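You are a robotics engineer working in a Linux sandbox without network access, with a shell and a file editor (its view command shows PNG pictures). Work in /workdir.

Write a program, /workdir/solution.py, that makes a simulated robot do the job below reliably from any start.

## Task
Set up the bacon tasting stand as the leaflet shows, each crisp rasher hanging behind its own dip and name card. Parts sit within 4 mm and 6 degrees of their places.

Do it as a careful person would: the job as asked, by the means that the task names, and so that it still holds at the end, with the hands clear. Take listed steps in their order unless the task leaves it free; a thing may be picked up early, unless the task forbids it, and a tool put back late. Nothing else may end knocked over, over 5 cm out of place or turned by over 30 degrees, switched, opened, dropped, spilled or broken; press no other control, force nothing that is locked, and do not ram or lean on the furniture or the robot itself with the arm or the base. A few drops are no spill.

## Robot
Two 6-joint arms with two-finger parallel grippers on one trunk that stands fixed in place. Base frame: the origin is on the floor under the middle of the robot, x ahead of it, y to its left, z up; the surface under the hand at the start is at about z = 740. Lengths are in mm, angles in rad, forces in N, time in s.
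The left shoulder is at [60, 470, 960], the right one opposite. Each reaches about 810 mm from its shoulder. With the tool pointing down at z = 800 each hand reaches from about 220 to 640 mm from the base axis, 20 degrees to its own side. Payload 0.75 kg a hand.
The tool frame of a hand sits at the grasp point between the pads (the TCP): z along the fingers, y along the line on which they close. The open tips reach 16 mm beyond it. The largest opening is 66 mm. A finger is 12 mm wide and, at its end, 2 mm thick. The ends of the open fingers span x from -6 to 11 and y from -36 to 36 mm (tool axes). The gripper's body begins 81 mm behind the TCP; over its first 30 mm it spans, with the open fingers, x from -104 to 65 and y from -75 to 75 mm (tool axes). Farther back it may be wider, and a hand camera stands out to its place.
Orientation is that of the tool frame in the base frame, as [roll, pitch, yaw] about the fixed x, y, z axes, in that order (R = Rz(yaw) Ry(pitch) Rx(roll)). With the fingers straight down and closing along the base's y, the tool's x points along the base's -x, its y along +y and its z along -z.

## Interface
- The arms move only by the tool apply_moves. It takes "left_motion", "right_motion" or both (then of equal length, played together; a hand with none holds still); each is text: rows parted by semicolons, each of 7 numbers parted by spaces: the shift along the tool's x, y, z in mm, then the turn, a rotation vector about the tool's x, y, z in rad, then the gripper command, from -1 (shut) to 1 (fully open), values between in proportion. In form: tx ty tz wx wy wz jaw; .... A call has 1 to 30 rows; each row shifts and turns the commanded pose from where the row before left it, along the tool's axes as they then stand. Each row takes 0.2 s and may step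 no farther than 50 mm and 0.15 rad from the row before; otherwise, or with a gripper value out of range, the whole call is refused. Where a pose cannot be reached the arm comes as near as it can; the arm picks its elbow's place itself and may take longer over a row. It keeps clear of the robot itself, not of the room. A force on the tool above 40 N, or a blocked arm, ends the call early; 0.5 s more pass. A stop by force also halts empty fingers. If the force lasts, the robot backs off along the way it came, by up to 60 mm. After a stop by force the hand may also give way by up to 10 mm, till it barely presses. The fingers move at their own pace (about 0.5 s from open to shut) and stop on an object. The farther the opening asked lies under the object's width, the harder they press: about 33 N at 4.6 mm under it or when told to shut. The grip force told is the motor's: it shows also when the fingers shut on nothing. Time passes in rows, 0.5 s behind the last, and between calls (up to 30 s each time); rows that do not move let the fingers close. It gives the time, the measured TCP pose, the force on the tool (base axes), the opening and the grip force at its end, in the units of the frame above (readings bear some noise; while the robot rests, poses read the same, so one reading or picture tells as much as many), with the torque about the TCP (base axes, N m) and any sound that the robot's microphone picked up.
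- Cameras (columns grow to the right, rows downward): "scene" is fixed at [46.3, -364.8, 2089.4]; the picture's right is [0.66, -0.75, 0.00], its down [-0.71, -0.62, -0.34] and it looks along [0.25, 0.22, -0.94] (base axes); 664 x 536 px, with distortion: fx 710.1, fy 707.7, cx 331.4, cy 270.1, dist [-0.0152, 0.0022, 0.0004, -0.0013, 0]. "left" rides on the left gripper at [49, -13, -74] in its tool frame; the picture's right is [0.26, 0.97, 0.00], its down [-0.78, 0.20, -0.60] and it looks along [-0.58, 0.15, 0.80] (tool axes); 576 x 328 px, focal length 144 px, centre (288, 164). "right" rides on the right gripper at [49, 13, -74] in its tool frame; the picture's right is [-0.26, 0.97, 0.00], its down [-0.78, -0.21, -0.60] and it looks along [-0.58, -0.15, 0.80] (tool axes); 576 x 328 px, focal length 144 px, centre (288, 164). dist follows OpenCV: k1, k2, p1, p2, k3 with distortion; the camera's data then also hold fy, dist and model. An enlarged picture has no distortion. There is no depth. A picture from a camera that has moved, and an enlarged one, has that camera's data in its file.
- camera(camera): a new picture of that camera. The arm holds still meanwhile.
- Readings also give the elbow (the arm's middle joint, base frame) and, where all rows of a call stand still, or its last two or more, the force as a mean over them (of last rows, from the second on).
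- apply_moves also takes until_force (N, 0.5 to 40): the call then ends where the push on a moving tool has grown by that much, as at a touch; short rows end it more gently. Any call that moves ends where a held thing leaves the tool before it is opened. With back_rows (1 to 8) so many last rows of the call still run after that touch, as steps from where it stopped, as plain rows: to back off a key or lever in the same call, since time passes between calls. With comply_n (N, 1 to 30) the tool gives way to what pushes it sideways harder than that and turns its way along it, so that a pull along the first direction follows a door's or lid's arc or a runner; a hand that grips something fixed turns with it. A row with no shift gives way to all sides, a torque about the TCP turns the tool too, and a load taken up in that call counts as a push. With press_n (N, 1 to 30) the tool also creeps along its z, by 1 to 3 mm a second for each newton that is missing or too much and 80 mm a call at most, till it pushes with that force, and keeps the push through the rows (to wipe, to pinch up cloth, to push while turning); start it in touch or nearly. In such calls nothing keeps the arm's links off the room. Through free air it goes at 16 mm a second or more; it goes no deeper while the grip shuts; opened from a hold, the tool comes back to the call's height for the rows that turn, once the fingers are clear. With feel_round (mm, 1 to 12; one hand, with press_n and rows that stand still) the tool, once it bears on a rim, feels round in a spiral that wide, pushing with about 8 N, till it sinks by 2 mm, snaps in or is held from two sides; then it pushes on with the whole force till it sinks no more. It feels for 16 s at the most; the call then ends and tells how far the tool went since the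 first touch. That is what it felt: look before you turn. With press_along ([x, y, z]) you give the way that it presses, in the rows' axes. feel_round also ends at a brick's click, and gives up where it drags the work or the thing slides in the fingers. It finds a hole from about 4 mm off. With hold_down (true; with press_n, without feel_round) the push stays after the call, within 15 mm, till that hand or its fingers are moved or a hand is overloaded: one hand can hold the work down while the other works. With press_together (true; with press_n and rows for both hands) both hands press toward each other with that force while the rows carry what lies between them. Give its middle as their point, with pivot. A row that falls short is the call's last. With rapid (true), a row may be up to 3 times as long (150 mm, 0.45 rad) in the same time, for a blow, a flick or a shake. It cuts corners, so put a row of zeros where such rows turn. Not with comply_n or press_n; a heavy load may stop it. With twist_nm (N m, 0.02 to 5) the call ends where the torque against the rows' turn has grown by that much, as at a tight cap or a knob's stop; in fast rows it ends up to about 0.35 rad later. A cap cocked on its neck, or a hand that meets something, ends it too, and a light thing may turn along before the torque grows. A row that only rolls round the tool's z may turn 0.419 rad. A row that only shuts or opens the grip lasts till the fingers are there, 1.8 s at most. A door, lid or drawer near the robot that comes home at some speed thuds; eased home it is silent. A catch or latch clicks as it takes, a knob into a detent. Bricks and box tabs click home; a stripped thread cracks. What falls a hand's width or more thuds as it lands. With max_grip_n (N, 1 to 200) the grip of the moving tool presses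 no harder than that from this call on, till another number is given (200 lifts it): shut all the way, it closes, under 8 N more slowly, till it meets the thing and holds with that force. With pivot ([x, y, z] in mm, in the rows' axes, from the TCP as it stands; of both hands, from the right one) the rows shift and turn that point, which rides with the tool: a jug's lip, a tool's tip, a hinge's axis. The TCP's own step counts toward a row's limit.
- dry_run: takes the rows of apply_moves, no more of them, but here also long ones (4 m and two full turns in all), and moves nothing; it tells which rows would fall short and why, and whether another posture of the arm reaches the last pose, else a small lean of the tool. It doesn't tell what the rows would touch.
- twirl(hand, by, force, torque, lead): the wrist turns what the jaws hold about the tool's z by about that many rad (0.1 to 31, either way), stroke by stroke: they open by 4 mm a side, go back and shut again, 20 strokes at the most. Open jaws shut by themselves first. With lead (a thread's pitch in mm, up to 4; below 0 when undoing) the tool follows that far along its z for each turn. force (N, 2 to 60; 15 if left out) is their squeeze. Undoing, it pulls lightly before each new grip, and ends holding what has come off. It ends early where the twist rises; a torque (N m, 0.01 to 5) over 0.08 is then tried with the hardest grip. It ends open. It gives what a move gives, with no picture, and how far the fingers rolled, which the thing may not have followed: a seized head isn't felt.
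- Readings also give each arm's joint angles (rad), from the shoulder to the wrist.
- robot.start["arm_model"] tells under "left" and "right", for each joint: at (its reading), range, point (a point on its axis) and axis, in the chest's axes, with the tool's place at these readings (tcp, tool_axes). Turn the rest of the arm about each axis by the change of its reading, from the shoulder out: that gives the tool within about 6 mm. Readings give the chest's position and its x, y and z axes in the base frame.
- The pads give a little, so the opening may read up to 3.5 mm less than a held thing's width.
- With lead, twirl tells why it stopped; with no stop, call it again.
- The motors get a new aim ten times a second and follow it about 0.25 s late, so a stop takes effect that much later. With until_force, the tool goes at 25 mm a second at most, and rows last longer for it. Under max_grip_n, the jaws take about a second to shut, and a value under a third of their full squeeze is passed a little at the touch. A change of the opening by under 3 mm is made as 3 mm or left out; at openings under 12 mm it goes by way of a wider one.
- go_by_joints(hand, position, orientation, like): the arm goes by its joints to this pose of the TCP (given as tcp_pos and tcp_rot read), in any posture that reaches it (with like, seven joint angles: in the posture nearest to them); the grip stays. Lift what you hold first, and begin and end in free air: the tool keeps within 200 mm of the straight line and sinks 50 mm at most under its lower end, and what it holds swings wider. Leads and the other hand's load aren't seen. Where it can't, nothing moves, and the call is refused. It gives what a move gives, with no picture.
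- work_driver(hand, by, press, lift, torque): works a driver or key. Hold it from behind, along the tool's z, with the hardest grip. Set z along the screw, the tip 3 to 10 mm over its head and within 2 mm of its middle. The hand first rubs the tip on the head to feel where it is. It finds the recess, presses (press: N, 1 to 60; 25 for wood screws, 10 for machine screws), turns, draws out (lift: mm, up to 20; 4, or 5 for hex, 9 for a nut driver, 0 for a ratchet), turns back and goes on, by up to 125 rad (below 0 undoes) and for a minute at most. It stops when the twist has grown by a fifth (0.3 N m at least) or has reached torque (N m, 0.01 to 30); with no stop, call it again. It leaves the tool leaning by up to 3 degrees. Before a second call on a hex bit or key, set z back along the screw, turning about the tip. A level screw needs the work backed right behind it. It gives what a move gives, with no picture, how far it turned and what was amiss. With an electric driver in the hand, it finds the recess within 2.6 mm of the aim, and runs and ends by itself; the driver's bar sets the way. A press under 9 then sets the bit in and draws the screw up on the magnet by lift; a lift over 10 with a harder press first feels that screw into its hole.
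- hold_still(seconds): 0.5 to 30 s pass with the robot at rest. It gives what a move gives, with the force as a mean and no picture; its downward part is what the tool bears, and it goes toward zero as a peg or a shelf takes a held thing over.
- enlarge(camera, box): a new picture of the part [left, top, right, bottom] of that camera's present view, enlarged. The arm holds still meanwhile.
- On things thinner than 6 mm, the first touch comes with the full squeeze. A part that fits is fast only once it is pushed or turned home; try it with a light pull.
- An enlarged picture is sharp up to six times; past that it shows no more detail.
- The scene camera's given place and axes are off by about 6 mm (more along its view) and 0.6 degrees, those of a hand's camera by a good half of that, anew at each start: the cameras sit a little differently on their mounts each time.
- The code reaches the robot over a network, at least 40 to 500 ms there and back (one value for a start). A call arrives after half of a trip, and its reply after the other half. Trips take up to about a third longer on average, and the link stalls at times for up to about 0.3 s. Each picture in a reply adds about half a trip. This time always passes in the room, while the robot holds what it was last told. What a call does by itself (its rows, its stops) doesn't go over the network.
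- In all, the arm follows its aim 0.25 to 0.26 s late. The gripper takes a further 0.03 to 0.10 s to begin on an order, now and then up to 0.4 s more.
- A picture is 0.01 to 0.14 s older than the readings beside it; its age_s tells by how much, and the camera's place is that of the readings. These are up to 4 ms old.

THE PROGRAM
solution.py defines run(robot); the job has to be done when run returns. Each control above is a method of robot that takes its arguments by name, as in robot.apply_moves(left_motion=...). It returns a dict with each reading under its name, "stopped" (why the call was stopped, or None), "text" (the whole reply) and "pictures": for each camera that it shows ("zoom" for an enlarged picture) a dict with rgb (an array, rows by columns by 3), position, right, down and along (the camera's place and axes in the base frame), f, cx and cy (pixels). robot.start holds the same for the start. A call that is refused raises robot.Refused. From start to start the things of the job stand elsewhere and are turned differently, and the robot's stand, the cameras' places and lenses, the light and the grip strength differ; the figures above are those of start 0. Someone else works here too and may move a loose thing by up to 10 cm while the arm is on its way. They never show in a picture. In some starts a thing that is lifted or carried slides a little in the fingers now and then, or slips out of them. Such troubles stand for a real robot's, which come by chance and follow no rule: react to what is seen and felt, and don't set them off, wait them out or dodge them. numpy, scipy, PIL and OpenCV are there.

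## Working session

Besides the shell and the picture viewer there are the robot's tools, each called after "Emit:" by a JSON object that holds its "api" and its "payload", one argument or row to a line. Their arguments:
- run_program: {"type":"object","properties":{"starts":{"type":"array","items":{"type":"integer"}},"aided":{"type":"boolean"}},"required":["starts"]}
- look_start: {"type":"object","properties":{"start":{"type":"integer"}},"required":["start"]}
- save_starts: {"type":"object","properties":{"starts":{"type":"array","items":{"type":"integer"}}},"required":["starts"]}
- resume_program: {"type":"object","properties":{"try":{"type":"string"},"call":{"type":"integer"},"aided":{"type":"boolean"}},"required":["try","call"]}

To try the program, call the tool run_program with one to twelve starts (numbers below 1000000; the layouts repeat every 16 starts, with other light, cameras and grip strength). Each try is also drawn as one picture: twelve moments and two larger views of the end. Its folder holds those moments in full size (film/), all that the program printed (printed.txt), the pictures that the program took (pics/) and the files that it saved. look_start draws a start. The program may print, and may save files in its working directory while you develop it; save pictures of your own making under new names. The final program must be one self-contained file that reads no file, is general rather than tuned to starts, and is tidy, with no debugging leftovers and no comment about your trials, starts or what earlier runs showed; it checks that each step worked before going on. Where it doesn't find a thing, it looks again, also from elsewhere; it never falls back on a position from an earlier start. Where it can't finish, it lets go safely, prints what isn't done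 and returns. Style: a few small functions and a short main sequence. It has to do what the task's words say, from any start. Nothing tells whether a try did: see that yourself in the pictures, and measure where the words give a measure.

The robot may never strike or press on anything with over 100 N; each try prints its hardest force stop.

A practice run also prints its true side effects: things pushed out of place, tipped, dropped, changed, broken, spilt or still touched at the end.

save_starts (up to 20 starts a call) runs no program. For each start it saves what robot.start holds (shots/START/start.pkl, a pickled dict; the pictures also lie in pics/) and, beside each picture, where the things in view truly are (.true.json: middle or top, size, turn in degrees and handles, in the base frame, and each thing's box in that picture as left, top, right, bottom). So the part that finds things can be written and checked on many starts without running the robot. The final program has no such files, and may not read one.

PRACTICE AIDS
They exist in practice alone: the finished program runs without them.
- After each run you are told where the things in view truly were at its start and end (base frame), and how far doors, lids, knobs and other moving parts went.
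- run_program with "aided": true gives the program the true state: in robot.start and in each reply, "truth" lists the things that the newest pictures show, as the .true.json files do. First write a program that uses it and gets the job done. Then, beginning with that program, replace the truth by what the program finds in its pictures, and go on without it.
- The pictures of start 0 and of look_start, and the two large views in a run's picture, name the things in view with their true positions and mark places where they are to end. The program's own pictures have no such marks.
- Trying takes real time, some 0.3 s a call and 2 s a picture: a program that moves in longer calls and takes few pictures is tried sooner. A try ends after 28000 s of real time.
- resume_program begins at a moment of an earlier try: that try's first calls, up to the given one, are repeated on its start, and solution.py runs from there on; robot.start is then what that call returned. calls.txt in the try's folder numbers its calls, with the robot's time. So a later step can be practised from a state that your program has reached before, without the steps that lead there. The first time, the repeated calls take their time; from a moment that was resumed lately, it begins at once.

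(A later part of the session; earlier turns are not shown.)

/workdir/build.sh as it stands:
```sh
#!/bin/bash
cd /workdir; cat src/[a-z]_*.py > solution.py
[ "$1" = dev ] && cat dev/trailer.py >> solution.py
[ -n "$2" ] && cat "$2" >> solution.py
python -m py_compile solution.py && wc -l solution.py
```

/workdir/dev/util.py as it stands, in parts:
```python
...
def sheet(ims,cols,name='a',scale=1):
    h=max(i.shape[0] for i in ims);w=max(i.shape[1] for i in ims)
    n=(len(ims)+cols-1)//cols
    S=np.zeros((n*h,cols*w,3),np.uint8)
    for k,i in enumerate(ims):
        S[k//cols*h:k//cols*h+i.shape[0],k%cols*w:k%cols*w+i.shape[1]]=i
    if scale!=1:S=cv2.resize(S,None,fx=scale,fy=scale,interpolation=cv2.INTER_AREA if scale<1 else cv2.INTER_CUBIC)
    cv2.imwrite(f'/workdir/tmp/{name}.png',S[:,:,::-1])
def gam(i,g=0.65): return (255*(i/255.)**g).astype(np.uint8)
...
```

Emit:
{"api": "run_program", "payload": {
  "starts": [100,101,102,103,104,105]
}}

```text
start 100: the program ran to its end; ended at 1265 s after 564 calls; force stops 0; side effects: none; picture: runs/035_start100/film.png
truly, at the start (base frame, mm): walnut tasting stand middle [422.0, -148.0, 758.0], turned -89.0 degrees; brass post middle [277.0, 169.0, 829.0], turned -82.0 degrees; brass post middle [284.0, 116.0, 829.0], turned -82.0 degrees; bacon rail middle [254.0, -151.0, 747.0], turned -101.0 degrees; crisp maple rasher middle [407.0, -462.0, 815.0], turned -4.0 degrees; mustard cup middle [432.0, 279.0, 758.0], turned 168.0 degrees; maple name card middle [525.0, 111.0, 774.0], turned -101.0 degrees; crisp pepper rasher middle [283.0, -453.0, 815.0], turned -4.0 degrees; barbecue sauce cup middle [567.0, 295.0, 758.0], turned -75.0 degrees; pepper name card middle [431.0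, 130.0, 774.0], turned -101.0 degrees; crisp chilli rasher middle [469.0, -466.0, 815.0], turned -4.0 degrees; ketchup cup middle [236.0, 286.0, 758.0], turned -30.0 degrees; chilli name card middle [478.0, 120.0, 774.0], turned -101.0 degrees; crisp herb rasher middle [345.0, -457.0, 815.0], turned -4.0 degrees; herb dip cup middle [566.0, -77.0, 758.0], turned -38.0 degrees; herb name card middle [384.0, 139.0, 774.0], turned -101.0 degrees
truly, at the end (base frame, mm): walnut tasting stand middle [422.0, -148.0, 758.0], turned -89.0 degrees; brass post middle [474.0, -315.0, 833.0], turned -130.0 degrees; brass post middle [471.0, 21.0, 833.0], turned -68.0 degrees; bacon rail middle [473.0, -147.0, 905.0], turned -89.0 degrees; crisp maple rasher middle [471.0, -29.0, 871.0], turned 89.0 degrees; mustard cup middle [410.0, -29.0, 766.0], turned 159.0 degrees; maple name card middle [354.0, -29.0, 784.0], turned -89.0 degrees; crisp pepper rasher middle [472.0, -109.0, 871.0], turned 90.0 degrees; barbecue sauce cup middle [409.0, -108.0, 766.0], turned -134.0 degrees; pepper name card middle [354.0, -109.0, 784.0], turned -90.0 degrees; crisp chilli rasher middle [474.0, -186.0, 871.0], turned 90.0 degrees; ketchup cup middle [412.0, -187.0, 766.0], turned 80.0 degrees; chilli name card middle [355.0, -189.0, 784.0], turned -90.0 degrees; crisp herb rasher middle [474.0, -268.0, 871.0], turned 88.0 degrees; herb dip cup middle [413.0, -267.0, 766.0], turned -67.0 degrees; herb name card middle [356.0, -267.0, 784.0], turned -89.0 degrees
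the stand is set up

start 101: the program ran to its end; ended at 1317 s after 609 calls; force stops 0; side effects: none; picture: runs/035_start101/film.png
truly, at the start (base frame, mm): walnut tasting stand middle [465.0, -71.0, 758.0], turned -86.0 degrees; brass post middle [271.0, 188.0, 829.0], turned -108.0 degrees; brass post middle [254.0, 137.0, 829.0], turned -108.0 degrees; bacon rail middle [257.0, -144.0, 747.0], turned -88.0 degrees; crisp maple rasher middle [436.0, -436.0, 815.0], turned -9.0 degrees; mustard cup middle [456.0, 317.0, 758.0], turned 115.0 degrees; maple name card middle [488.0, 200.0, 774.0], turned -85.0 degrees; crisp pepper rasher middle [314.0, -417.0, 815.0], turned -9.0 degrees; barbecue sauce cup middle [659.0, 304.0, 758.0], turned -157.0 degrees; pepper name card middle [392.0, 191.0, 774.0], turned -85.0 degrees; crisp chilli rasher middle [497.0, -446.0, 815.0], turned -9.0 degrees; ketchup cup middle [340.0, 295.0, 758.0], turned -67.0 degrees; chilli name card middle [440.0, 196.0, 774.0], turned -85.0 degrees; crisp herb rasher middle [375.0, -426.0, 815.0], turned -9.0 degrees; herb dip cup middle [581.0, 260.0, 758.0], turned 108.0 degrees; herb name card middle [344.0, 187.0, 774.0], turned -85.0 degrees
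truly, at the end (base frame, mm): walnut tasting stand middle [465.0, -71.0, 758.0], turned -86.0 degrees; brass post middle [527.0, -235.0, 833.0], turned -79.0 degrees; brass post middle [503.0, 100.0, 833.0], turned -87.0 degrees; bacon rail middle [515.0, -67.0, 905.0], turned -86.0 degrees; crisp maple rasher middle [507.0, 51.0, 871.0], turned 96.0 degrees; mustard cup middle [444.0, 48.0, 766.0], turned 98.0 degrees; maple name card middle [388.0, 44.0, 784.0], turned -86.0 degrees; crisp pepper rasher middle [513.0, -28.0, 871.0], turned 94.0 degrees; barbecue sauce cup middle [451.0, -33.0, 766.0], turned -173.0 degrees; pepper name card middle [395.0, -37.0, 784.0], turned -86.0 degrees; crisp chilli rasher middle [519.0, -106.0, 871.0], turned 94.0 degrees; ketchup cup middle [457.0, -112.0, 766.0], turned -12.0 degrees; chilli name card middle [401.0, -116.0, 784.0], turned -86.0 degrees; crisp herb rasher middle [525.0, -185.0, 871.0], turned 94.0 degrees; herb dip cup middle [461.0, -192.0, 766.0], turned 42.0 degrees; herb name card middle [407.0, -196.0, 784.0], turned -86.0 degrees
the stand is set up

start 102: the program ran to its end; ended at 1407 s after 597 calls; force stops 0; side effects: none; picture: runs/035_start102/film.png
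truly, at the start (base frame, mm): walnut tasting stand middle [448.0, -246.0, 758.0], turned -103.0 degrees; brass post middle [244.0, 60.0, 829.0], turned -90.0 degrees; brass post middle [243.0, 6.0, 829.0], turned -90.0 degrees; bacon rail middle [287.0, -266.0, 747.0], turned -92.0 degrees; crisp maple rasher middle [472.0, -575.0, 815.0], turned 19.0 degrees; mustard cup middle [322.0, 95.0, 758.0], turned 161.0 degrees; maple name card middle [555.0, 65.0, 774.0], turned -107.0 degrees; crisp pepper rasher middle [355.0, -615.0, 815.0], turned 19.0 degrees; barbecue sauce cup middle [460.0, 199.0, 758.0], turned 31.0 degrees; pepper name card middle [463.0, 94.0, 774.0], turned -107.0 degrees; crisp chilli rasher middle [531.0, -555.0, 815.0], turned 19.0 degrees; ketchup cup middle [248.0, 202.0, 758.0], turned -89.0 degrees; chilli name card middle [509.0, 80.0, 774.0], turned -107.0 degrees; crisp herb rasher middle [414.0, -595.0, 815.0], turned 19.0 degrees; herb dip cup middle [655.0, 142.0, 758.0], turned -66.0 degrees; herb name card middle [418.0, 109.0, 774.0], turned -107.0 degrees
truly, at the end (base frame, mm): walnut tasting stand middle [448.0, -246.0, 758.0], turned -103.0 degrees; brass post middle [461.0, -421.0, 833.0], turned 156.0 degrees; brass post middle [534.0, -93.0, 833.0], turned -70.0 degrees; bacon rail middle [498.0, -256.0, 905.0], turned -103.0 degrees; crisp maple rasher middle [523.0, -140.0, 871.0], turned 75.0 degrees; mustard cup middle [463.0, -125.0, 766.0], turned 49.0 degrees; maple name card middle [409.0, -113.0, 784.0], turned -102.0 degrees; crisp pepper rasher middle [505.0, -219.0, 871.0], turned 78.0 degrees; barbecue sauce cup middle [445.0, -203.0, 766.0], turned -31.0 degrees; pepper name card middle [392.0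, -191.0, 784.0], turned -103.0 degrees; crisp chilli rasher middle [489.0, -295.0, 871.0], turned 78.0 degrees; ketchup cup middle [429.0, -283.0, 766.0], turned -20.0 degrees; chilli name card middle [374.0, -270.0, 784.0], turned -102.0 degrees; crisp herb rasher middle [472.0, -374.0, 871.0], turned 77.0 degrees; herb dip cup middle [412.0, -360.0, 766.0], turned -168.0 degrees; herb name card middle [357.0, -348.0, 784.0], turned -102.0 degrees
the stand is set up

start 103: the program ran to its end; ended at 1781 s after 704 calls; force stops 0; side effects: tb pepper broken; picture: runs/035_start103/film.png
truly, at the start (base frame, mm): walnut tasting stand middle [467.0, -104.0, 758.0], turned -90.0 degrees; brass post middle [304.0, 197.0, 829.0], turned -65.0 degrees; brass post middle [326.0, 147.0, 829.0], turned -65.0 degrees; bacon rail middle [320.0, -157.0, 747.0], turned -82.0 degrees; crisp maple rasher middle [590.0, -415.0, 815.0], turned 15.0 degrees; mustard cup middle [304.0, 321.0, 758.0], turned -120.0 degrees; maple name card middle [562.0, 217.0, 774.0], turned -85.0 degrees; crisp pepper rasher middle [470.0, -446.0, 815.0], turned 15.0 degrees; barbecue sauce cup middle [645.0, 209.0, 758.0], turned -3.0 degrees; pepper name card middle [467.0, 209.0, 774.0], turned -85.0 degrees; crisp chilli rasher middle [650.0, -399.0, 815.0], turned 15.0 degrees; ketchup cup middle [530.0, 313.0, 758.0], turned 62.0 degrees; chilli name card middle [515.0, 213.0, 774.0], turned -85.0 degrees; crisp herb rasher middle [530.0, -431.0, 815.0], turned 15.0 degrees; herb dip cup middle [645.0, 119.0, 758.0], turned -68.0 degrees; herb name card middle [419.0, 205.0, 774.0], turned -85.0 degrees
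truly, at the end (base frame, mm): walnut tasting stand middle [467.0, -104.0, 758.0], turned -90.0 degrees; brass post middle [518.0, -272.0, 833.0], turned -122.0 degrees; brass post middle [517.0, 58.0, 842.0], turned -50.0 degrees; bacon rail middle [538.0, -108.0, 870.0], turned -83.0 degrees; crisp maple rasher middle [531.0, -59.0, 848.0], turned 98.0 degrees; mustard cup middle [455.0, 16.0, 766.0], turned 141.0 degrees; maple name card middle [399.0, 16.0, 784.0], turned -90.0 degrees; crisp pepper rasher middle [534.0, -89.0, 841.0], turned 97.0 degrees; barbecue sauce cup middle [456.0, -65.0, 766.0], turned -12.0 degrees; pepper name card middle [399.0, -64.0, 784.0], turned -90.0 degrees; crisp chilli rasher middle [551.0, -246.0, 803.0], turned 102.0 degrees; ketchup cup middle [456.0, -143.0, 766.0], turned 22.0 degrees; chilli name card middle [400.0, -145.0, 784.0], turned -90.0 degrees; crisp herb rasher middle [509.0, -222.0, 806.0], turned 81.0 degrees; herb dip cup middle [457.0, -224.0, 766.0], turned -87.0 degrees; herb name card middle [400.0, -226.0, 784.0], turned -90.0 degrees
the right arm was stopped: stopped in row 21 (right hand): the held thing left the tool; the commanded pose is now the measured one
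no hand can bring the herb rasher to its place
the right arm was stopped: stopped in row 12 (right hand): the held thing left the tool; the commanded pose is now the measured one
the herb rasher is not where it was
no hand can bring the pepper rasher to its place
the fingers did not close on the herb rasher
no hand can bring the pepper rasher to its place
the fingers did not close on the herb rasher
gave up on the pepper rasher, the herb rasher
not done: the pepper rasher, the herb rasher

start 104: the program ran to its end; ended at 1563 s after 593 calls; force stops 0; side effects: none; picture: runs/035_start104/film.png
truly, at the start (base frame, mm): walnut tasting stand middle [523.0, -165.0, 758.0], turned 105.0 degrees; brass post middle [308.0, 160.0, 829.0], turned -86.0 degrees; brass post middle [311.0, 106.0, 829.0], turned -86.0 degrees; bacon rail middle [309.0, -210.0, 747.0], turned -78.0 degrees; crisp maple rasher middle [545.0, -489.0, 815.0], turned -5.0 degrees; mustard cup middle [482.0, 290.0, 758.0], turned 129.0 degrees; maple name card middle [543.0, 125.0, 774.0], turned -93.0 degrees; crisp pepper rasher middle [422.0, -478.0, 815.0], turned -5.0 degrees; barbecue sauce cup middle [654.0, 101.0, 758.0], turned 157.0 degrees; pepper name card middle [447.0, 130.0, 774.0], turned -93.0 degrees; crisp chilli rasher middle [607.0, -495.0, 815.0], turned -5.0 degrees; ketchup cup middle [336.0, 262.0, 758.0], turned 88.0 degrees; chilli name card middle [495.0, 128.0, 774.0], turned -93.0 degrees; crisp herb rasher middle [484.0, -484.0, 815.0], turned -5.0 degrees; herb dip cup middle [722.0, 253.0, 758.0], turned 95.0 degrees; herb name card middle [400.0, 132.0, 774.0], turned -93.0 degrees
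truly, at the end (base frame, mm): walnut tasting stand middle [523.0, -164.0, 758.0], turned 105.0 degrees; brass post middle [308.0, 160.0, 829.0], turned -86.0 degrees; brass post middle [311.0, 106.0, 829.0], turned -86.0 degrees; bacon rail middle [309.0, -210.0, 747.0], turned -78.0 degrees; crisp maple rasher middle [545.0, -489.0, 815.0], turned -5.0 degrees; mustard cup middle [565.0, -277.0, 766.0], turned 55.0 degrees; maple name card middle [561.0, -30.0, 784.0], turned -75.0 degrees; crisp pepper rasher middle [422.0, -478.0, 815.0], turned -5.0 degrees; barbecue sauce cup middle [544.0, -200.0, 766.0], turned 122.0 degrees; pepper name card middle [599.0, -185.0, 784.0], turned -75.0 degrees; crisp chilli rasher middle [607.0, -495.0, 815.0], turned -5.0 degrees; ketchup cup middle [525.0, -121.0, 766.0], turned 44.0 degrees; chilli name card middle [577.0, -109.0, 784.0], turned -75.0 degrees; crisp herb rasher middle [484.0, -484.0, 815.0], turned -5.0 degrees; herb dip cup middle [504.0, -45.0, 766.0], turned 50.0 degrees; herb name card middle [405.0, 134.0, 774.0], turned -93.0 degrees
the maple cup is not where it was
the right arm was stopped: stopped in row 9 (right hand): the held thing left the tool; the commanded pose is now the measured one
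the maple card does not go into its seat
no hand can bring the herb card to its place
the maple card has moved
no hand can bring the herb card to its place
the maple card has moved
no hand can bring the herb card to its place
the maple card has moved
no hand can bring the herb card to its place
gave up on the maple card, the herb card
not done: the maple card, the herb card, the first post, the second post, the rail, the maple rasher, the pepper rasher, the chilli rasher, the herb rasher

start 105: the program ran to its end; ended at 1711 s after 665 calls; force stops 0; side effects: none; picture: runs/035_start105/film.png
truly, at the start (base frame, mm): walnut tasting stand middle [448.0, -116.0, 758.0], turned -93.0 degrees; brass post middle [300.0, 206.0, 829.0], turned -71.0 degrees; brass post middle [317.0, 155.0, 829.0], turned -71.0 degrees; bacon rail middle [289.0, -90.0, 747.0], turned -97.0 degrees; crisp maple rasher middle [472.0, -422.0, 815.0], turned 21.0 degrees; mustard cup middle [605.0, 22.0, 758.0], turned 91.0 degrees; maple name card middle [650.0, 200.0, 774.0], turned -89.0 degrees; crisp pepper rasher middle [357.0, -467.0, 815.0], turned 21.0 degrees; barbecue sauce cup middle [543.0, 357.0, 758.0], turned 107.0 degrees; pepper name card middle [554.0, 199.0, 774.0], turned -89.0 degrees; crisp chilli rasher middle [530.0, -399.0, 815.0], turned 21.0 degrees; ketchup cup middle [435.0, 265.0, 758.0], turned -77.0 degrees; chilli name card middle [602.0, 200.0, 774.0], turned -89.0 degrees; crisp herb rasher middle [415.0, -444.0, 815.0], turned 21.0 degrees; herb dip cup middle [382.0, 345.0, 758.0], turned -122.0 degrees; herb name card middle [506.0, 199.0, 774.0], turned -89.0 degrees
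truly, at the end (base frame, mm): walnut tasting stand middle [448.0, -114.0, 758.0], turned -93.0 degrees; brass post middle [489.0, -285.0, 833.0], turned -143.0 degrees; brass post middle [506.0, 51.0, 833.0], turned -53.0 degrees; bacon rail middle [499.0, -117.0, 905.0], turned -93.0 degrees; crisp maple rasher middle [505.0, 2.0, 871.0], turned 85.0 degrees; mustard cup middle [443.0, 7.0, 766.0], turned 68.0 degrees; maple name card middle [386.0, 9.0, 784.0], turned -93.0 degrees; crisp pepper rasher middle [500.0, -79.0, 871.0], turned 87.0 degrees; barbecue sauce cup middle [438.0, -75.0, 766.0], turned 41.0 degrees; pepper name card middle [382.0, -71.0, 784.0], turned -93.0 degrees; crisp chilli rasher middle [497.0, -157.0, 871.0], turned 86.0 degrees; ketchup cup middle [435.0, -153.0, 766.0], turned -89.0 degrees; chilli name card middle [378.0, -151.0, 784.0], turned -93.0 degrees; crisp herb rasher middle [492.0, -238.0, 871.0], turned 86.0 degrees; herb dip cup middle [430.0, -233.0, 766.0], turned -144.0 degrees; herb name card middle [374.0, -232.0, 784.0], turned -93.0 degrees
the stand is set up
```

```bash
cd /workdir; ls runs/035_start103 runs/035_start103/film; ls runs/035_start103/pics | wc -l; grep -n -i -E "stop|left the" runs/035_start103/calls.txt | head; sed -n 1,3p runs/035_start103/calls.txt | cut -c1-200; grep -n -i -E "stop|left the" runs/035_start104/calls.txt | cut -c1-200| head
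```

```text
runs/035_start103:
calls.txt
film
film.png
pics
printed.txt
solution.py

runs/035_start103/film:
00_0s.png
01_67s.png
02_113s.png
03_205s.png
04_311s.png
05_436s.png
06_606s.png
07_843s.png
08_1105s.png
09_1370s.png
10_1603s.png
11_1781s.png
474
1 6.7 s apply_moves
2 9.6 s apply_moves
3 16.4 s apply_moves
```

View /workdir/runs/035_start103/film.png

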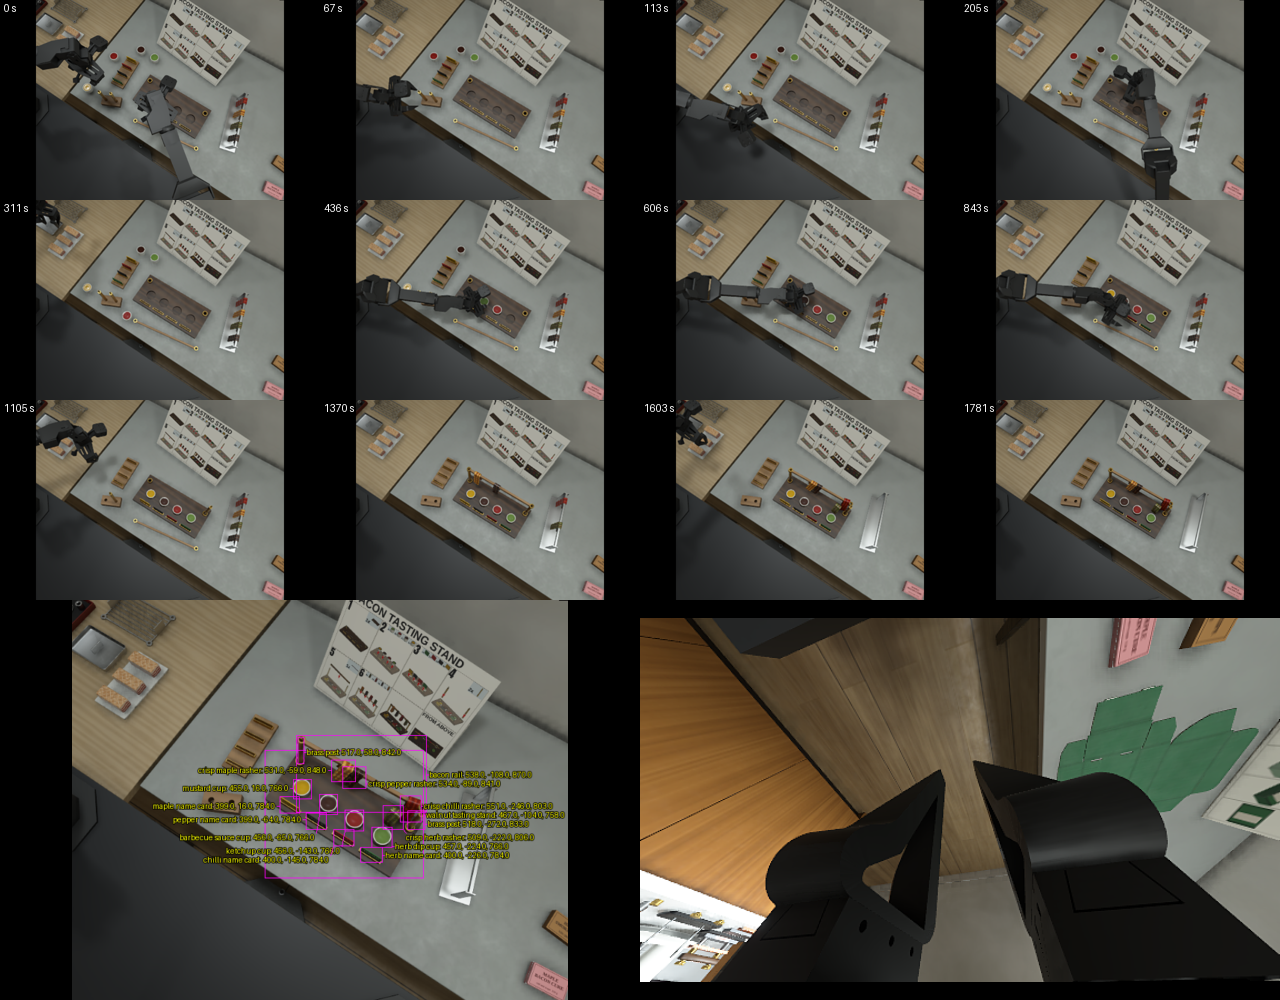

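```bash
cd /workdir && cat runs/035_start103/printed.txt | head -3; ls runs/035_start103/pics | tail -150 | tr '\n' ' '; awk '$2>1330' runs/035_start103/calls.txt | awk '{printf "%s:%s:%s ", $1,$2,substr($4,1,3)}'; cat dev/util.py
```

```text
the right arm was stopped: stopped in row 21 (right hand): the held thing left the tool; the commanded pose is now the measured one
no hand can bring the herb rasher to its place
the right arm was stopped: stopped in row 12 (right hand): the held thing left the tool; the commanded pose is now the measured one
549_zoom.json 549_zoom.png 553_zoom.json 553_zoom.png 554_zoom.json 554_zoom.png 557_right.json 557_right.png 558_zoom.json 558_zoom.png 566_right.json 566_right.png 567_zoom.json 567_zoom.png 574_right.json 574_right.png 575_zoom.json 575_zoom.png 578_right.json 578_right.png 579_zoom.json 579_zoom.png 586_right.json 586_right.png 587_zoom.json 587_zoom.png 592_zoom.json 592_zoom.png 593_zoom.json 593_zoom.png 594_zoom.json 594_zoom.png 595_zoom.json 595_zoom.png 597_left.json 597_left.png 600_right.json 600_right.png 605_left.json 605_left.png 610_right.json 610_right.png 612_right.json 612_right.png 613_zoom.json 613_zoom.png 621_right.json 621_right.png 622_zoom.json 622_zoom.png 634_right.json 634_right.png 635_zoom.json 635_zoom.png 638_zoom.json 638_zoom.png 639_zoom.json 639_zoom.png 640_zoom.json 640_zoom.png 641_zoom.json 641_zoom.png 644_right.json 644_right.png 645_zoom.json 645_zoom.png 654_zoom.json 654_zoom.png 655_zoom.json 655_zoom.png 656_zoom.json 656_zoom.png 657_zoom.json 657_zoom.png 659_left.json 659_left.png 663_right.json 663_right.png 665_right.json 665_right.png 666_zoom.json 666_zoom.png 676_right.json 676_right.png 677_zoom.json 677_zoom.png 688_right.json 688_right.png 689_zoom.json 689_zoom.png 692_zoom.json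 692_zoom.png 693_zoom.json 693_zoom.png 694_zoom.json 694_zoom.png 695_zoom.json 695_zoom.png 698_left.json 698_left.png 701_right.json 701_right.png 705_left.json 705_left.png 710_right.json 710_right.png 715_left.json 715_left.png 720_right.json 720_right.png 724_zoom.json 724_zoom.png 725_zoom.json 725_zoom.png 726_zoom.json 726_zoom.png 727_zoom.json 727_zoom.png 730_right.json 730_right.png 731_zoom.json 731_zoom.png 740_zoom.json 740_zoom.png 741_zoom.json 741_zoom.png 742_zoom.json 742_zoom.png 743_zoom.json 743_zoom.png 744_zoom.json 744_zoom.png 745_zoom.json 745_zoom.png 746_zoom.json 746_zoom.png 747_zoom.json 747_zoom.png 750_right.json 750_right.png 751_zoom.json 751_zoom.png 758_zoom.json 758_zoom.png 759_zoom.json 759_zoom.png 760_zoom.json 760_zoom.png 761_zoom.json 761_zoom.png 538:1336.1:app 539:1342.9:app 540:1343.2:enl 541:1343.6:enl 542:1344.0:enl 543:1344.4:enl 544:1350.9:app 545:1351.1:cam 546:1357.4:app 547:1363.6:app 548:1363.9:cam 549:1370.2:app 550:1377.1:app 551:1378.2:app 552:1378.5:cam 553:1385.4:app 554:1386.6:app 555:1393.4:app 556:1394.6:app 557:1394.8:cam 558:1399.5:app 559:1399.8:cam 560:1400.1:enl 561:1403.2:app 562:1405.3:app 563:1407.1:app 564:1408.8:app 565:1411.8:app 566:1416.8:app 567:1423.2:app 568:1423.5:cam 569:1423.8:enl 570:1428.8:app 571:1430.6:app 572:1432.4:app 573:1434.2:app 574:1436.0:app 575:1437.9:app 576:1439.7:app 577:1441.2:app 578:1443.5:app 579:1446.0:app 580:1446.3:cam 581:1446.7:enl 582:1455.6:app 583:1460.7:app 584:1461.0:enl 585:1461.4:enl 586:1461.7:enl 587:1462.3:enl 588:1469.7:app 589:1473.7:app 590:1473.9:cam 591:1474.2:enl 592:1477.3:app 593:1479.5:app 594:1483.3:app 595:1488.2:app 596:1491.8:app 597:1494.4:app 598:1501.3:app 599:1507.5:app 600:1507.8:enl 601:1508.2:enl 602:1508.6:enl 603:1509.0:enl 604:1515.5:app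 605:1515.8:cam 606:1522.1:app 607:1528.5:app 608:1528.7:cam 609:1532.7:app 610:1533.0:cam 611:1533.4:enl 612:1536.4:app 613:1538.6:app 614:1540.3:app 615:1542.1:app 616:1543.9:app 617:1545.7:app 618:1548.7:app 619:1553.7:app 620:1559.5:app 621:1559.7:cam 622:1560.2:enl 623:1565.2:app 624:1567.0:app 625:1568.7:app 626:1570.5:app 627:1572.4:app 628:1574.7:app 629:1576.4:app 630:1578.2:app 631:1580.3:app 632:1582.9:app 633:1583.1:cam 634:1583.6:enl 635:1590.9:app 636:1594.9:app 637:1595.1:enl 638:1595.5:enl 639:1595.9:enl 640:1596.2:enl 641:1602.9:app 642:1603.1:cam 643:1609.4:app 644:1615.6:app 645:1615.8:cam 646:1622.2:app 647:1629.1:app 648:1630.4:app 649:1630.6:cam 650:1637.6:app 651:1638.7:app 652:1645.5:app 653:1646.7:app 654:1647.0:cam 655:1654.0:app 656:1655.2:app 657:1662.0:app 658:1664.5:app 659:1664.7:cam 660:1671.8:app 661:1674.0:app 662:1680.8:app 663:1682.9:app 664:1683.2:cam 665:1691.6:app 666:1693.6:app 667:1693.8:enl 668:1694.2:enl 669:1694.6:enl 670:1695.0:enl 671:1702.5:app 672:1708.5:app 673:1708.7:cam 674:1709.1:enl 675:1711.9:app 676:1713.8:app 677:1715.8:app 678:1717.9:app 679:1721.8:app 680:1723.8:app 681:1730.6:app 682:1737.2:app 683:1737.4:enl 684:1737.9:enl 685:1738.2:enl 686:1738.6:enl 687:1740.3:enl 688:1740.6:enl 689:1741.0:enl 690:1741.4:enl 691:1748.7:app 692:1754.6:app 693:1754.9:cam 694:1755.3:enl 695:1758.1:app 696:1760.3:app 697:1764.0:app 698:1765.8:app 699:1772.7:app 700:1779.3:app 701:1779.5:enl 702:1779.9:enl 703:1780.3:enl 704:1780.7:enl import pickle,cv2,numpy as np
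np.set_printoptions(precision=2,suppress=True,linewidth=170)
def load(d): return pickle.load(open(f'/workdir/runs/{d}/log.pkl','rb'))
def sheet(ims,cols,name='a',scale=1):
    h=max(i.shape[0] for i in ims);w=max(i.shape[1] for i in ims)
    n=(len(ims)+cols-1)//cols
    S=np.zeros((n*h,cols*w,3),np.uint8)
    for k,i in enumerate(ims):
        S[k//cols*h:k//cols*h+i.shape[0],k%cols*w:k%cols*w+i.shape[1]]=i
    if scale!=1:S=cv2.resize(S,None,fx=scale,fy=scale,interpolation=cv2.INTER_AREA if scale<1 else cv2.INTER_CUBIC)
    cv2.imwrite(f'/workdir/tmp/{name}.png',S[:,:,::-1])
def gam(i,g=0.65): return (255*(i/255.)**g).astype(np.uint8)
def proj(p,P):
    d=np.atleast_2d(P)-p['position'];z=d@p['along']
    return np.stack([d@p['right']/z*p['f']+p['cx'],d@p['down']/z*p['f']+p['cy']],1)
def ray(p,uv):
    uv=np.atleast_2d(uv).astype(float)
    return p['along']+np.outer((uv[:,0]-p['cx'])/p['f'],p['right'])+np.outer((uv[:,1]-p['cy'])/p['f'],p['down'])
def onz(p,uv,z):
    d=ray(p,uv);return p['position']+d*((z-p['position'][2])/d[:,2])[:,None]
def rect(p,c,yaw,z,xr,yr,s,grid=10):
    y=np.radians(yaw);ex=np.array([np.cos(y),np.sin(y),0]);ey=np.array([-np.sin(y),np.cos(y),0])
    X,Y=np.meshgrid(np.arange(xr[0],xr[1],1/s),np.arange(yr[1],yr[0],-1/s))
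    P=np.array([c[0],c[1],z])+X.reshape(-1,1)*ex+Y.reshape(-1,1)*ey
    uv=proj(p,P).astype(np.float32).reshape(*X.shape,2)
    im=gam(cv2.remap(p['rgb'],uv[...,0],uv[...,1],cv2.INTER_CUBIC))
    if grid:
        for x in range(int(np.ceil(xr[0]/grid))*grid,xr[1],grid):
            for yy in range(int(np.ceil(yr[0]/grid))*grid,yr[1],grid):
                cv2.circle(im,(int((x-xr[0])*s),int((yr[1]-yy)*s)),1,(0,255,255) if x and yy else (255,0,255),-1)
    return im
```

```bash
cd /workdir/dev && cat > pics.py <<'E'
import sys,glob,cv2,numpy as np
from util import *
run=sys.argv[1];cols=int(sys.argv[2]);ims=[]
for n in sys.argv[3:]:
    f=glob.glob(f'/workdir/runs/{run}/pics/{int(n):03d}_*.png')[0];im=gam(cv2.imread(f)[:,:,::-1],.75)
    s=576/im.shape[1];im=cv2.resize(im,None,fx=s,fy=s);im=np.ascontiguousarray(im)
    cv2.putText(im,f.split('/')[-1],(4,16),0,.5,(255,255,0),1,cv2.LINE_AA);ims.append(im)
sheet(ims,cols)
E
python pics.py 035_start103 3 553 554 557 558 566 567 574 575 578 579 586 587
```

```text
(no output)
```

View /workdir/tmp/a.png

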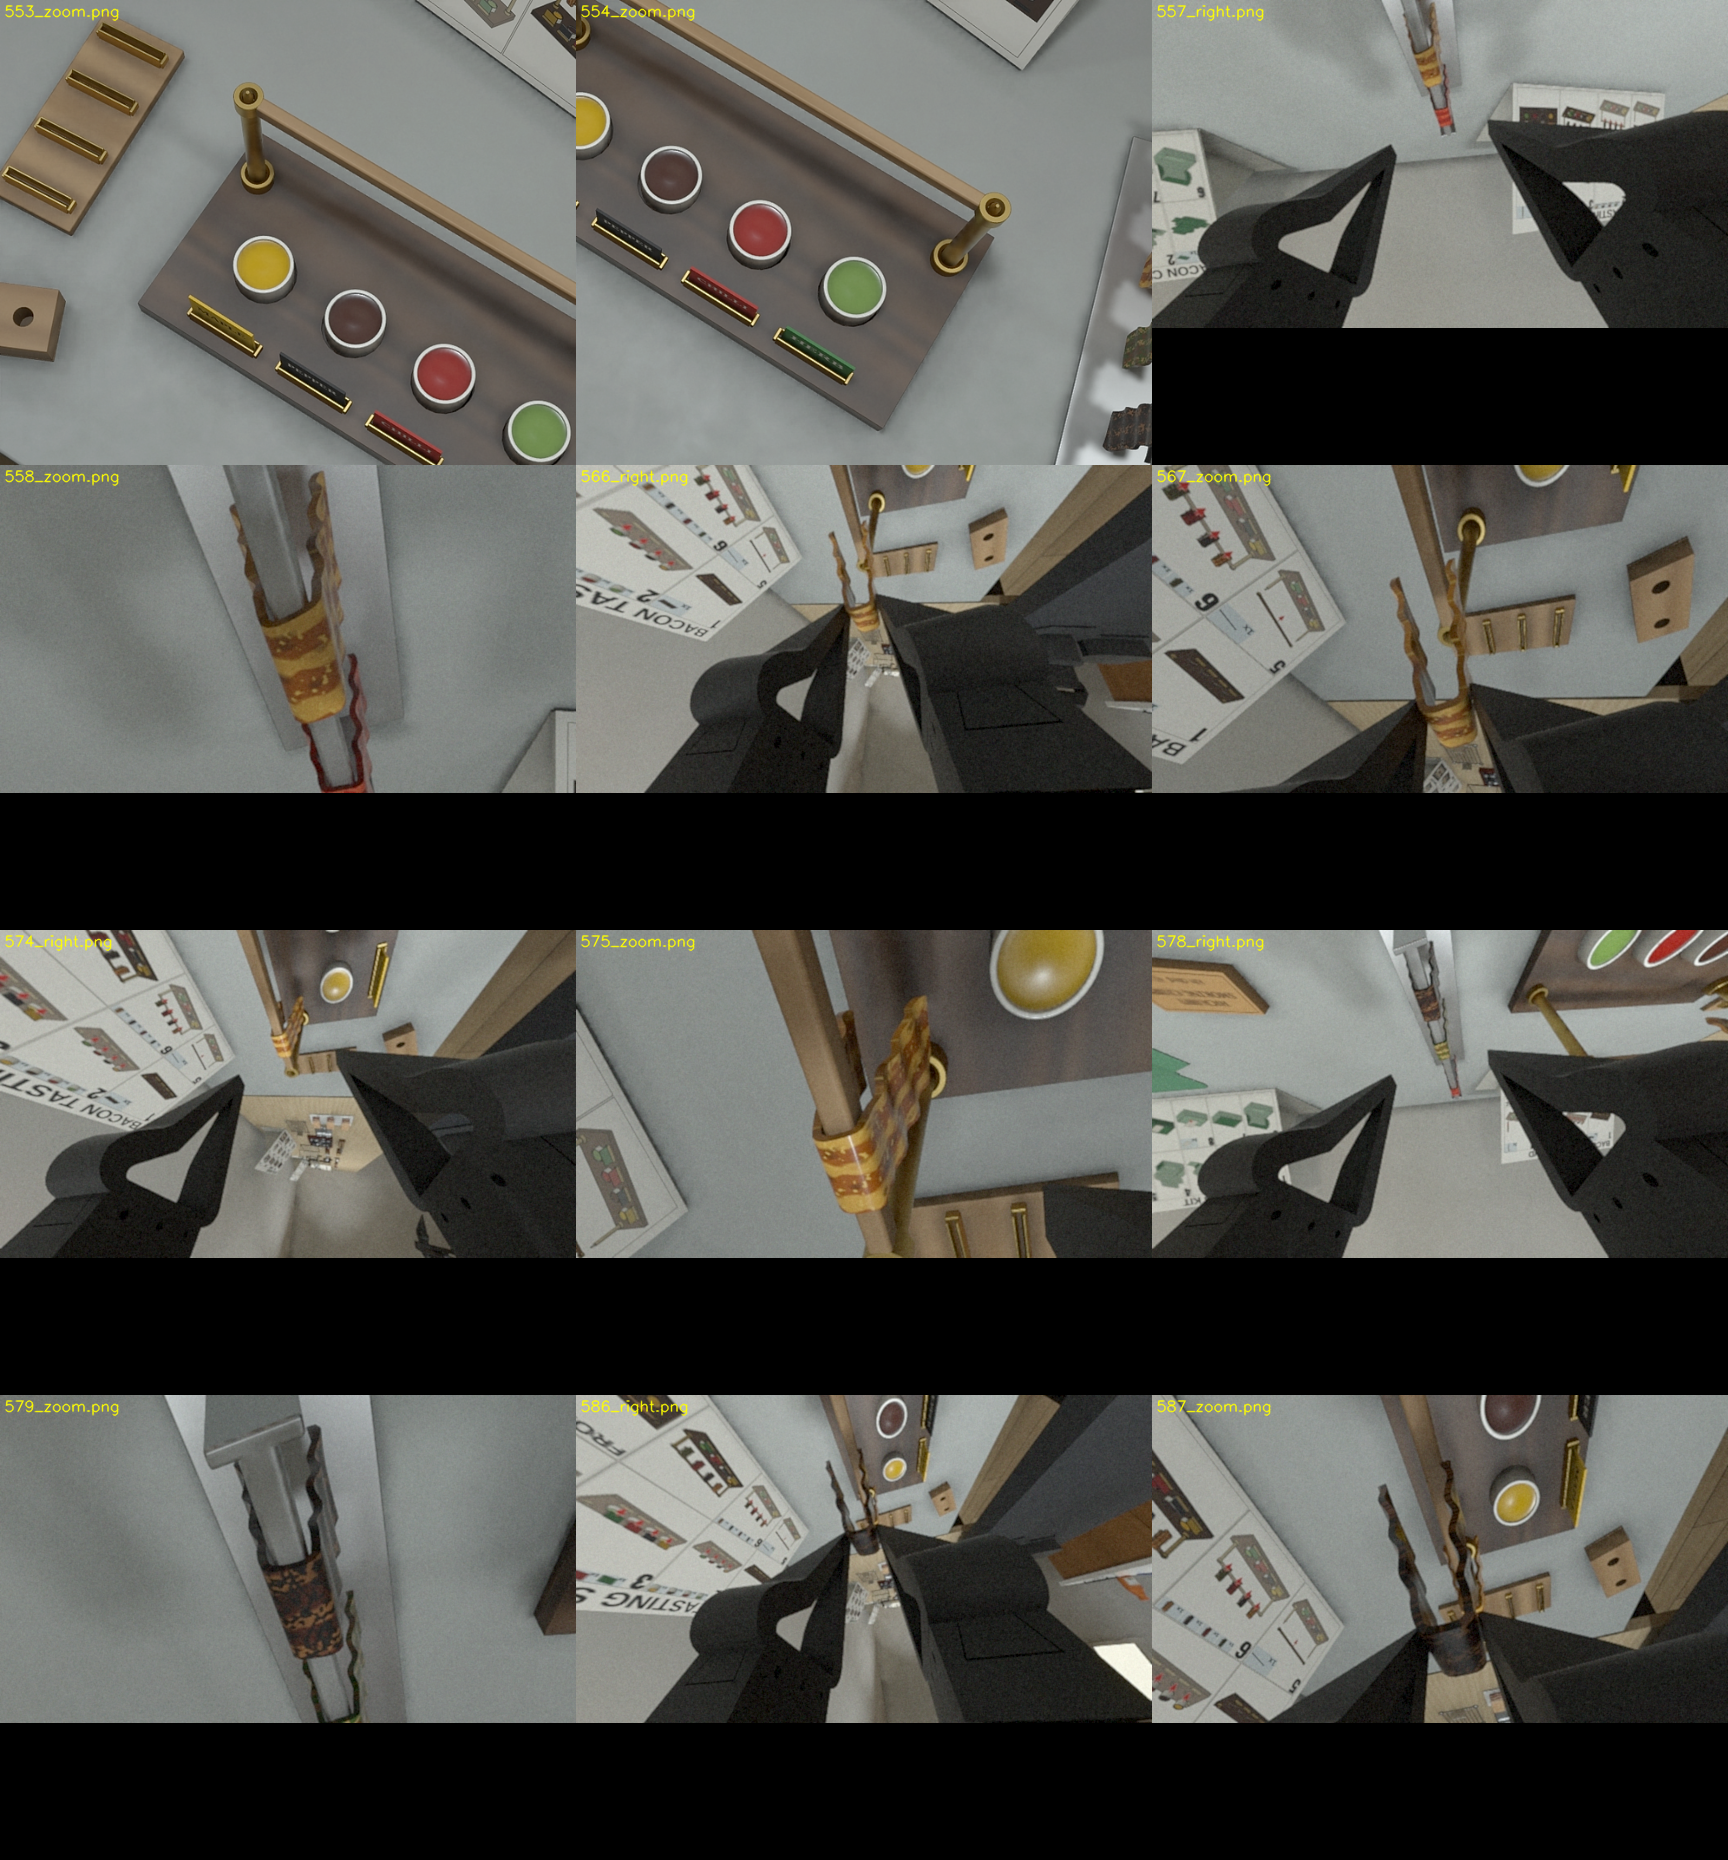

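```bash
cd /workdir/dev && python - <<'E'
from util import *
import glob
R='/workdir/runs/035_start103/pics/'
def g(n):return gam(cv2.imread(glob.glob(R+f'{n}_*.png')[0])[:,:,::-1],.8)
def full(n):return np.vstack([np.hstack([g(n),g(n+2)]),np.hstack([g(n+1),g(n+3)])])
ims=[cv2.resize(full(n)[330:780,550:1200],None,fx=1.3,fy=1.3,interpolation=cv2.INTER_CUBIC) for n in (592,638,654,692)]
sheet(ims,2)
E
awk '$2>1290 && $2<1340' ../runs/035_start103/calls.txt | awk '{printf "%s:%s:%s ", $1,$2,substr($4,1,3)}'
```

```text
525:1297.9:app 526:1298.1:cam 527:1298.5:enl 528:1301.5:app 529:1303.7:app 530:1306.8:app 531:1311.8:app 532:1318.9:app 533:1320.6:app 534:1320.9:cam 535:1321.2:enl 536:1327.5:app 537:1329.2:app 538:1336.1:app 
```

View /workdir/tmp/a.png

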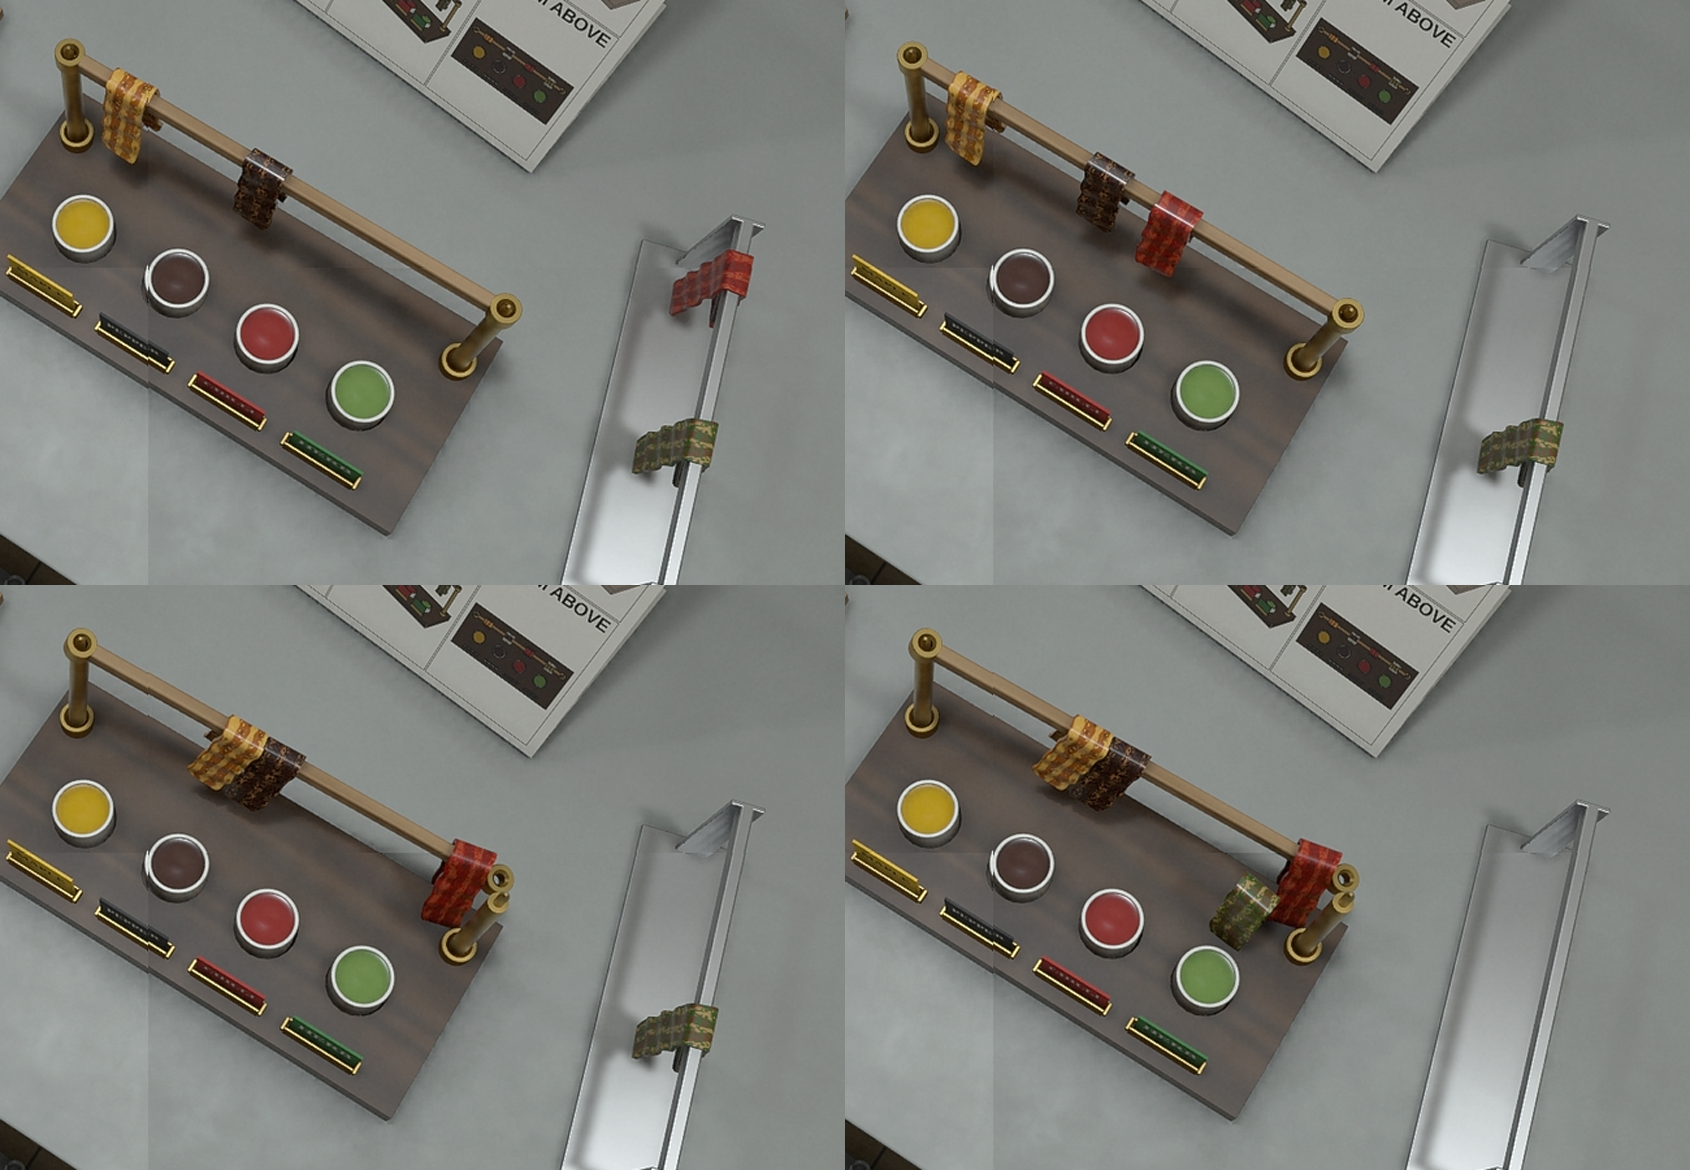

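```bash
cd /workdir && ./build.sh dev
```

```text
1650 solution.py
```

Emit:
{"api": "run_program", "payload": {
  "starts": [103,104],
  "aided": true
}}

```text
start 103: the program ran to its end; ended at 1652 s after 689 calls; force stops 0; side effects: none; picture: runs/036_start103/film.png
truly, at the start (base frame, mm): walnut tasting stand middle [467.0, -104.0, 758.0], turned -90.0 degrees; brass post middle [304.0, 197.0, 829.0], turned -65.0 degrees; brass post middle [326.0, 147.0, 829.0], turned -65.0 degrees; bacon rail middle [320.0, -157.0, 747.0], turned -82.0 degrees; crisp maple rasher middle [590.0, -415.0, 815.0], turned 15.0 degrees; mustard cup middle [304.0, 321.0, 758.0], turned -120.0 degrees; maple name card middle [562.0, 217.0, 774.0], turned -85.0 degrees; crisp pepper rasher middle [470.0, -446.0, 815.0], turned 15.0 degrees; barbecue sauce cup middle [645.0, 209.0, 758.0], turned -3.0 degrees; pepper name card middle [467.0, 209.0, 774.0], turned -85.0 degrees; crisp chilli rasher middle [650.0, -399.0, 815.0], turned 15.0 degrees; ketchup cup middle [530.0, 313.0, 758.0], turned 62.0 degrees; chilli name card middle [515.0, 213.0, 774.0], turned -85.0 degrees; crisp herb rasher middle [530.0, -431.0, 815.0], turned 15.0 degrees; herb dip cup middle [645.0, 119.0, 758.0], turned -68.0 degrees; herb name card middle [419.0, 205.0, 774.0], turned -85.0 degrees
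truly, at the end (base frame, mm): walnut tasting stand middle [467.0, -104.0, 758.0], turned -90.0 degrees; brass post middle [517.0, -272.0, 833.0], turned -114.0 degrees; brass post middle [517.0, 64.0, 833.0], turned -50.0 degrees; bacon rail middle [517.0, -104.0, 905.0], turned -90.0 degrees; crisp maple rasher middle [518.0, 16.0, 871.0], turned 89.0 degrees; mustard cup middle [455.0, 16.0, 766.0], turned 141.0 degrees; maple name card middle [399.0, 16.0, 784.0], turned -90.0 degrees; crisp pepper rasher middle [517.0, -63.0, 871.0], turned 91.0 degrees; barbecue sauce cup middle [456.0, -65.0, 766.0], turned -12.0 degrees; pepper name card middle [400.0, -65.0, 784.0], turned -90.0 degrees; crisp chilli rasher middle [516.0, -145.0, 871.0], turned 90.0 degrees; ketchup cup middle [454.0, -145.0, 766.0], turned 22.0 degrees; chilli name card middle [400.0, -144.0, 784.0], turned -90.0 degrees; crisp herb rasher middle [518.0, -224.0, 871.0], turned 91.0 degrees; herb dip cup middle [455.0, -224.0, 766.0], turned -87.0 degrees; herb name card middle [400.0, -225.0, 784.0], turned -90.0 degrees
970 adjust the chilli card
1578 adjust the pepper rasher
1614 adjust the herb rasher
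1651 the stand is set up

start 104: the program ran to its end; ended at 1497 s after 563 calls; force stops 0; side effects: none; picture: runs/036_start104/film.png
truly, at the start (base frame, mm): walnut tasting stand middle [523.0, -165.0, 758.0], turned 105.0 degrees; brass post middle [308.0, 160.0, 829.0], turned -86.0 degrees; brass post middle [311.0, 106.0, 829.0], turned -86.0 degrees; bacon rail middle [309.0, -210.0, 747.0], turned -78.0 degrees; crisp maple rasher middle [545.0, -489.0, 815.0], turned -5.0 degrees; mustard cup middle [482.0, 290.0, 758.0], turned 129.0 degrees; maple name card middle [543.0, 125.0, 774.0], turned -93.0 degrees; crisp pepper rasher middle [422.0, -478.0, 815.0], turned -5.0 degrees; barbecue sauce cup middle [654.0, 101.0, 758.0], turned 157.0 degrees; pepper name card middle [447.0, 130.0, 774.0], turned -93.0 degrees; crisp chilli rasher middle [607.0, -495.0, 815.0], turned -5.0 degrees; ketchup cup middle [336.0, 262.0, 758.0], turned 88.0 degrees; chilli name card middle [495.0, 128.0, 774.0], turned -93.0 degrees; crisp herb rasher middle [484.0, -484.0, 815.0], turned -5.0 degrees; herb dip cup middle [722.0, 253.0, 758.0], turned 95.0 degrees; herb name card middle [400.0, 132.0, 774.0], turned -93.0 degrees
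truly, at the end (base frame, mm): walnut tasting stand middle [520.0, -166.0, 758.0], turned 106.0 degrees; brass post middle [308.0, 160.0, 829.0], turned -86.0 degrees; brass post middle [311.0, 106.0, 829.0], turned -86.0 degrees; bacon rail middle [309.0, -210.0, 747.0], turned -78.0 degrees; crisp maple rasher middle [545.0, -489.0, 815.0], turned -5.0 degrees; mustard cup middle [565.0, -278.0, 766.0], turned 55.0 degrees; maple name card middle [619.0, -264.0, 784.0], turned -74.0 degrees; crisp pepper rasher middle [422.0, -478.0, 815.0], turned -5.0 degrees; barbecue sauce cup middle [543.0, -200.0, 766.0], turned 119.0 degrees; pepper name card middle [596.0, -185.0, 784.0], turned -74.0 degrees; crisp chilli rasher middle [607.0, -495.0, 815.0], turned -5.0 degrees; ketchup cup middle [522.0, -123.0, 766.0], turned 44.0 degrees; chilli name card middle [575.0, -110.0, 784.0], turned -74.0 degrees; crisp herb rasher middle [484.0, -484.0, 815.0], turned -5.0 degrees; herb dip cup middle [499.0, -47.0, 766.0], turned 51.0 degrees; herb name card middle [591.0, -22.0, 741.0], turned -74.0 degrees
1246 the herb card is not where it was
1283 the herb card is not where it was
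1322 the herb card is not where it was
1361 the herb card is not where it was
1400 the herb card is not where it was
1439 the herb card is not where it was
1477 the herb card is not where it was
1494 gave up on the herb card
1494 not done: the first post, the second post, the rail, the maple rasher, the pepper rasher, the chilli rasher, the herb rasher
```

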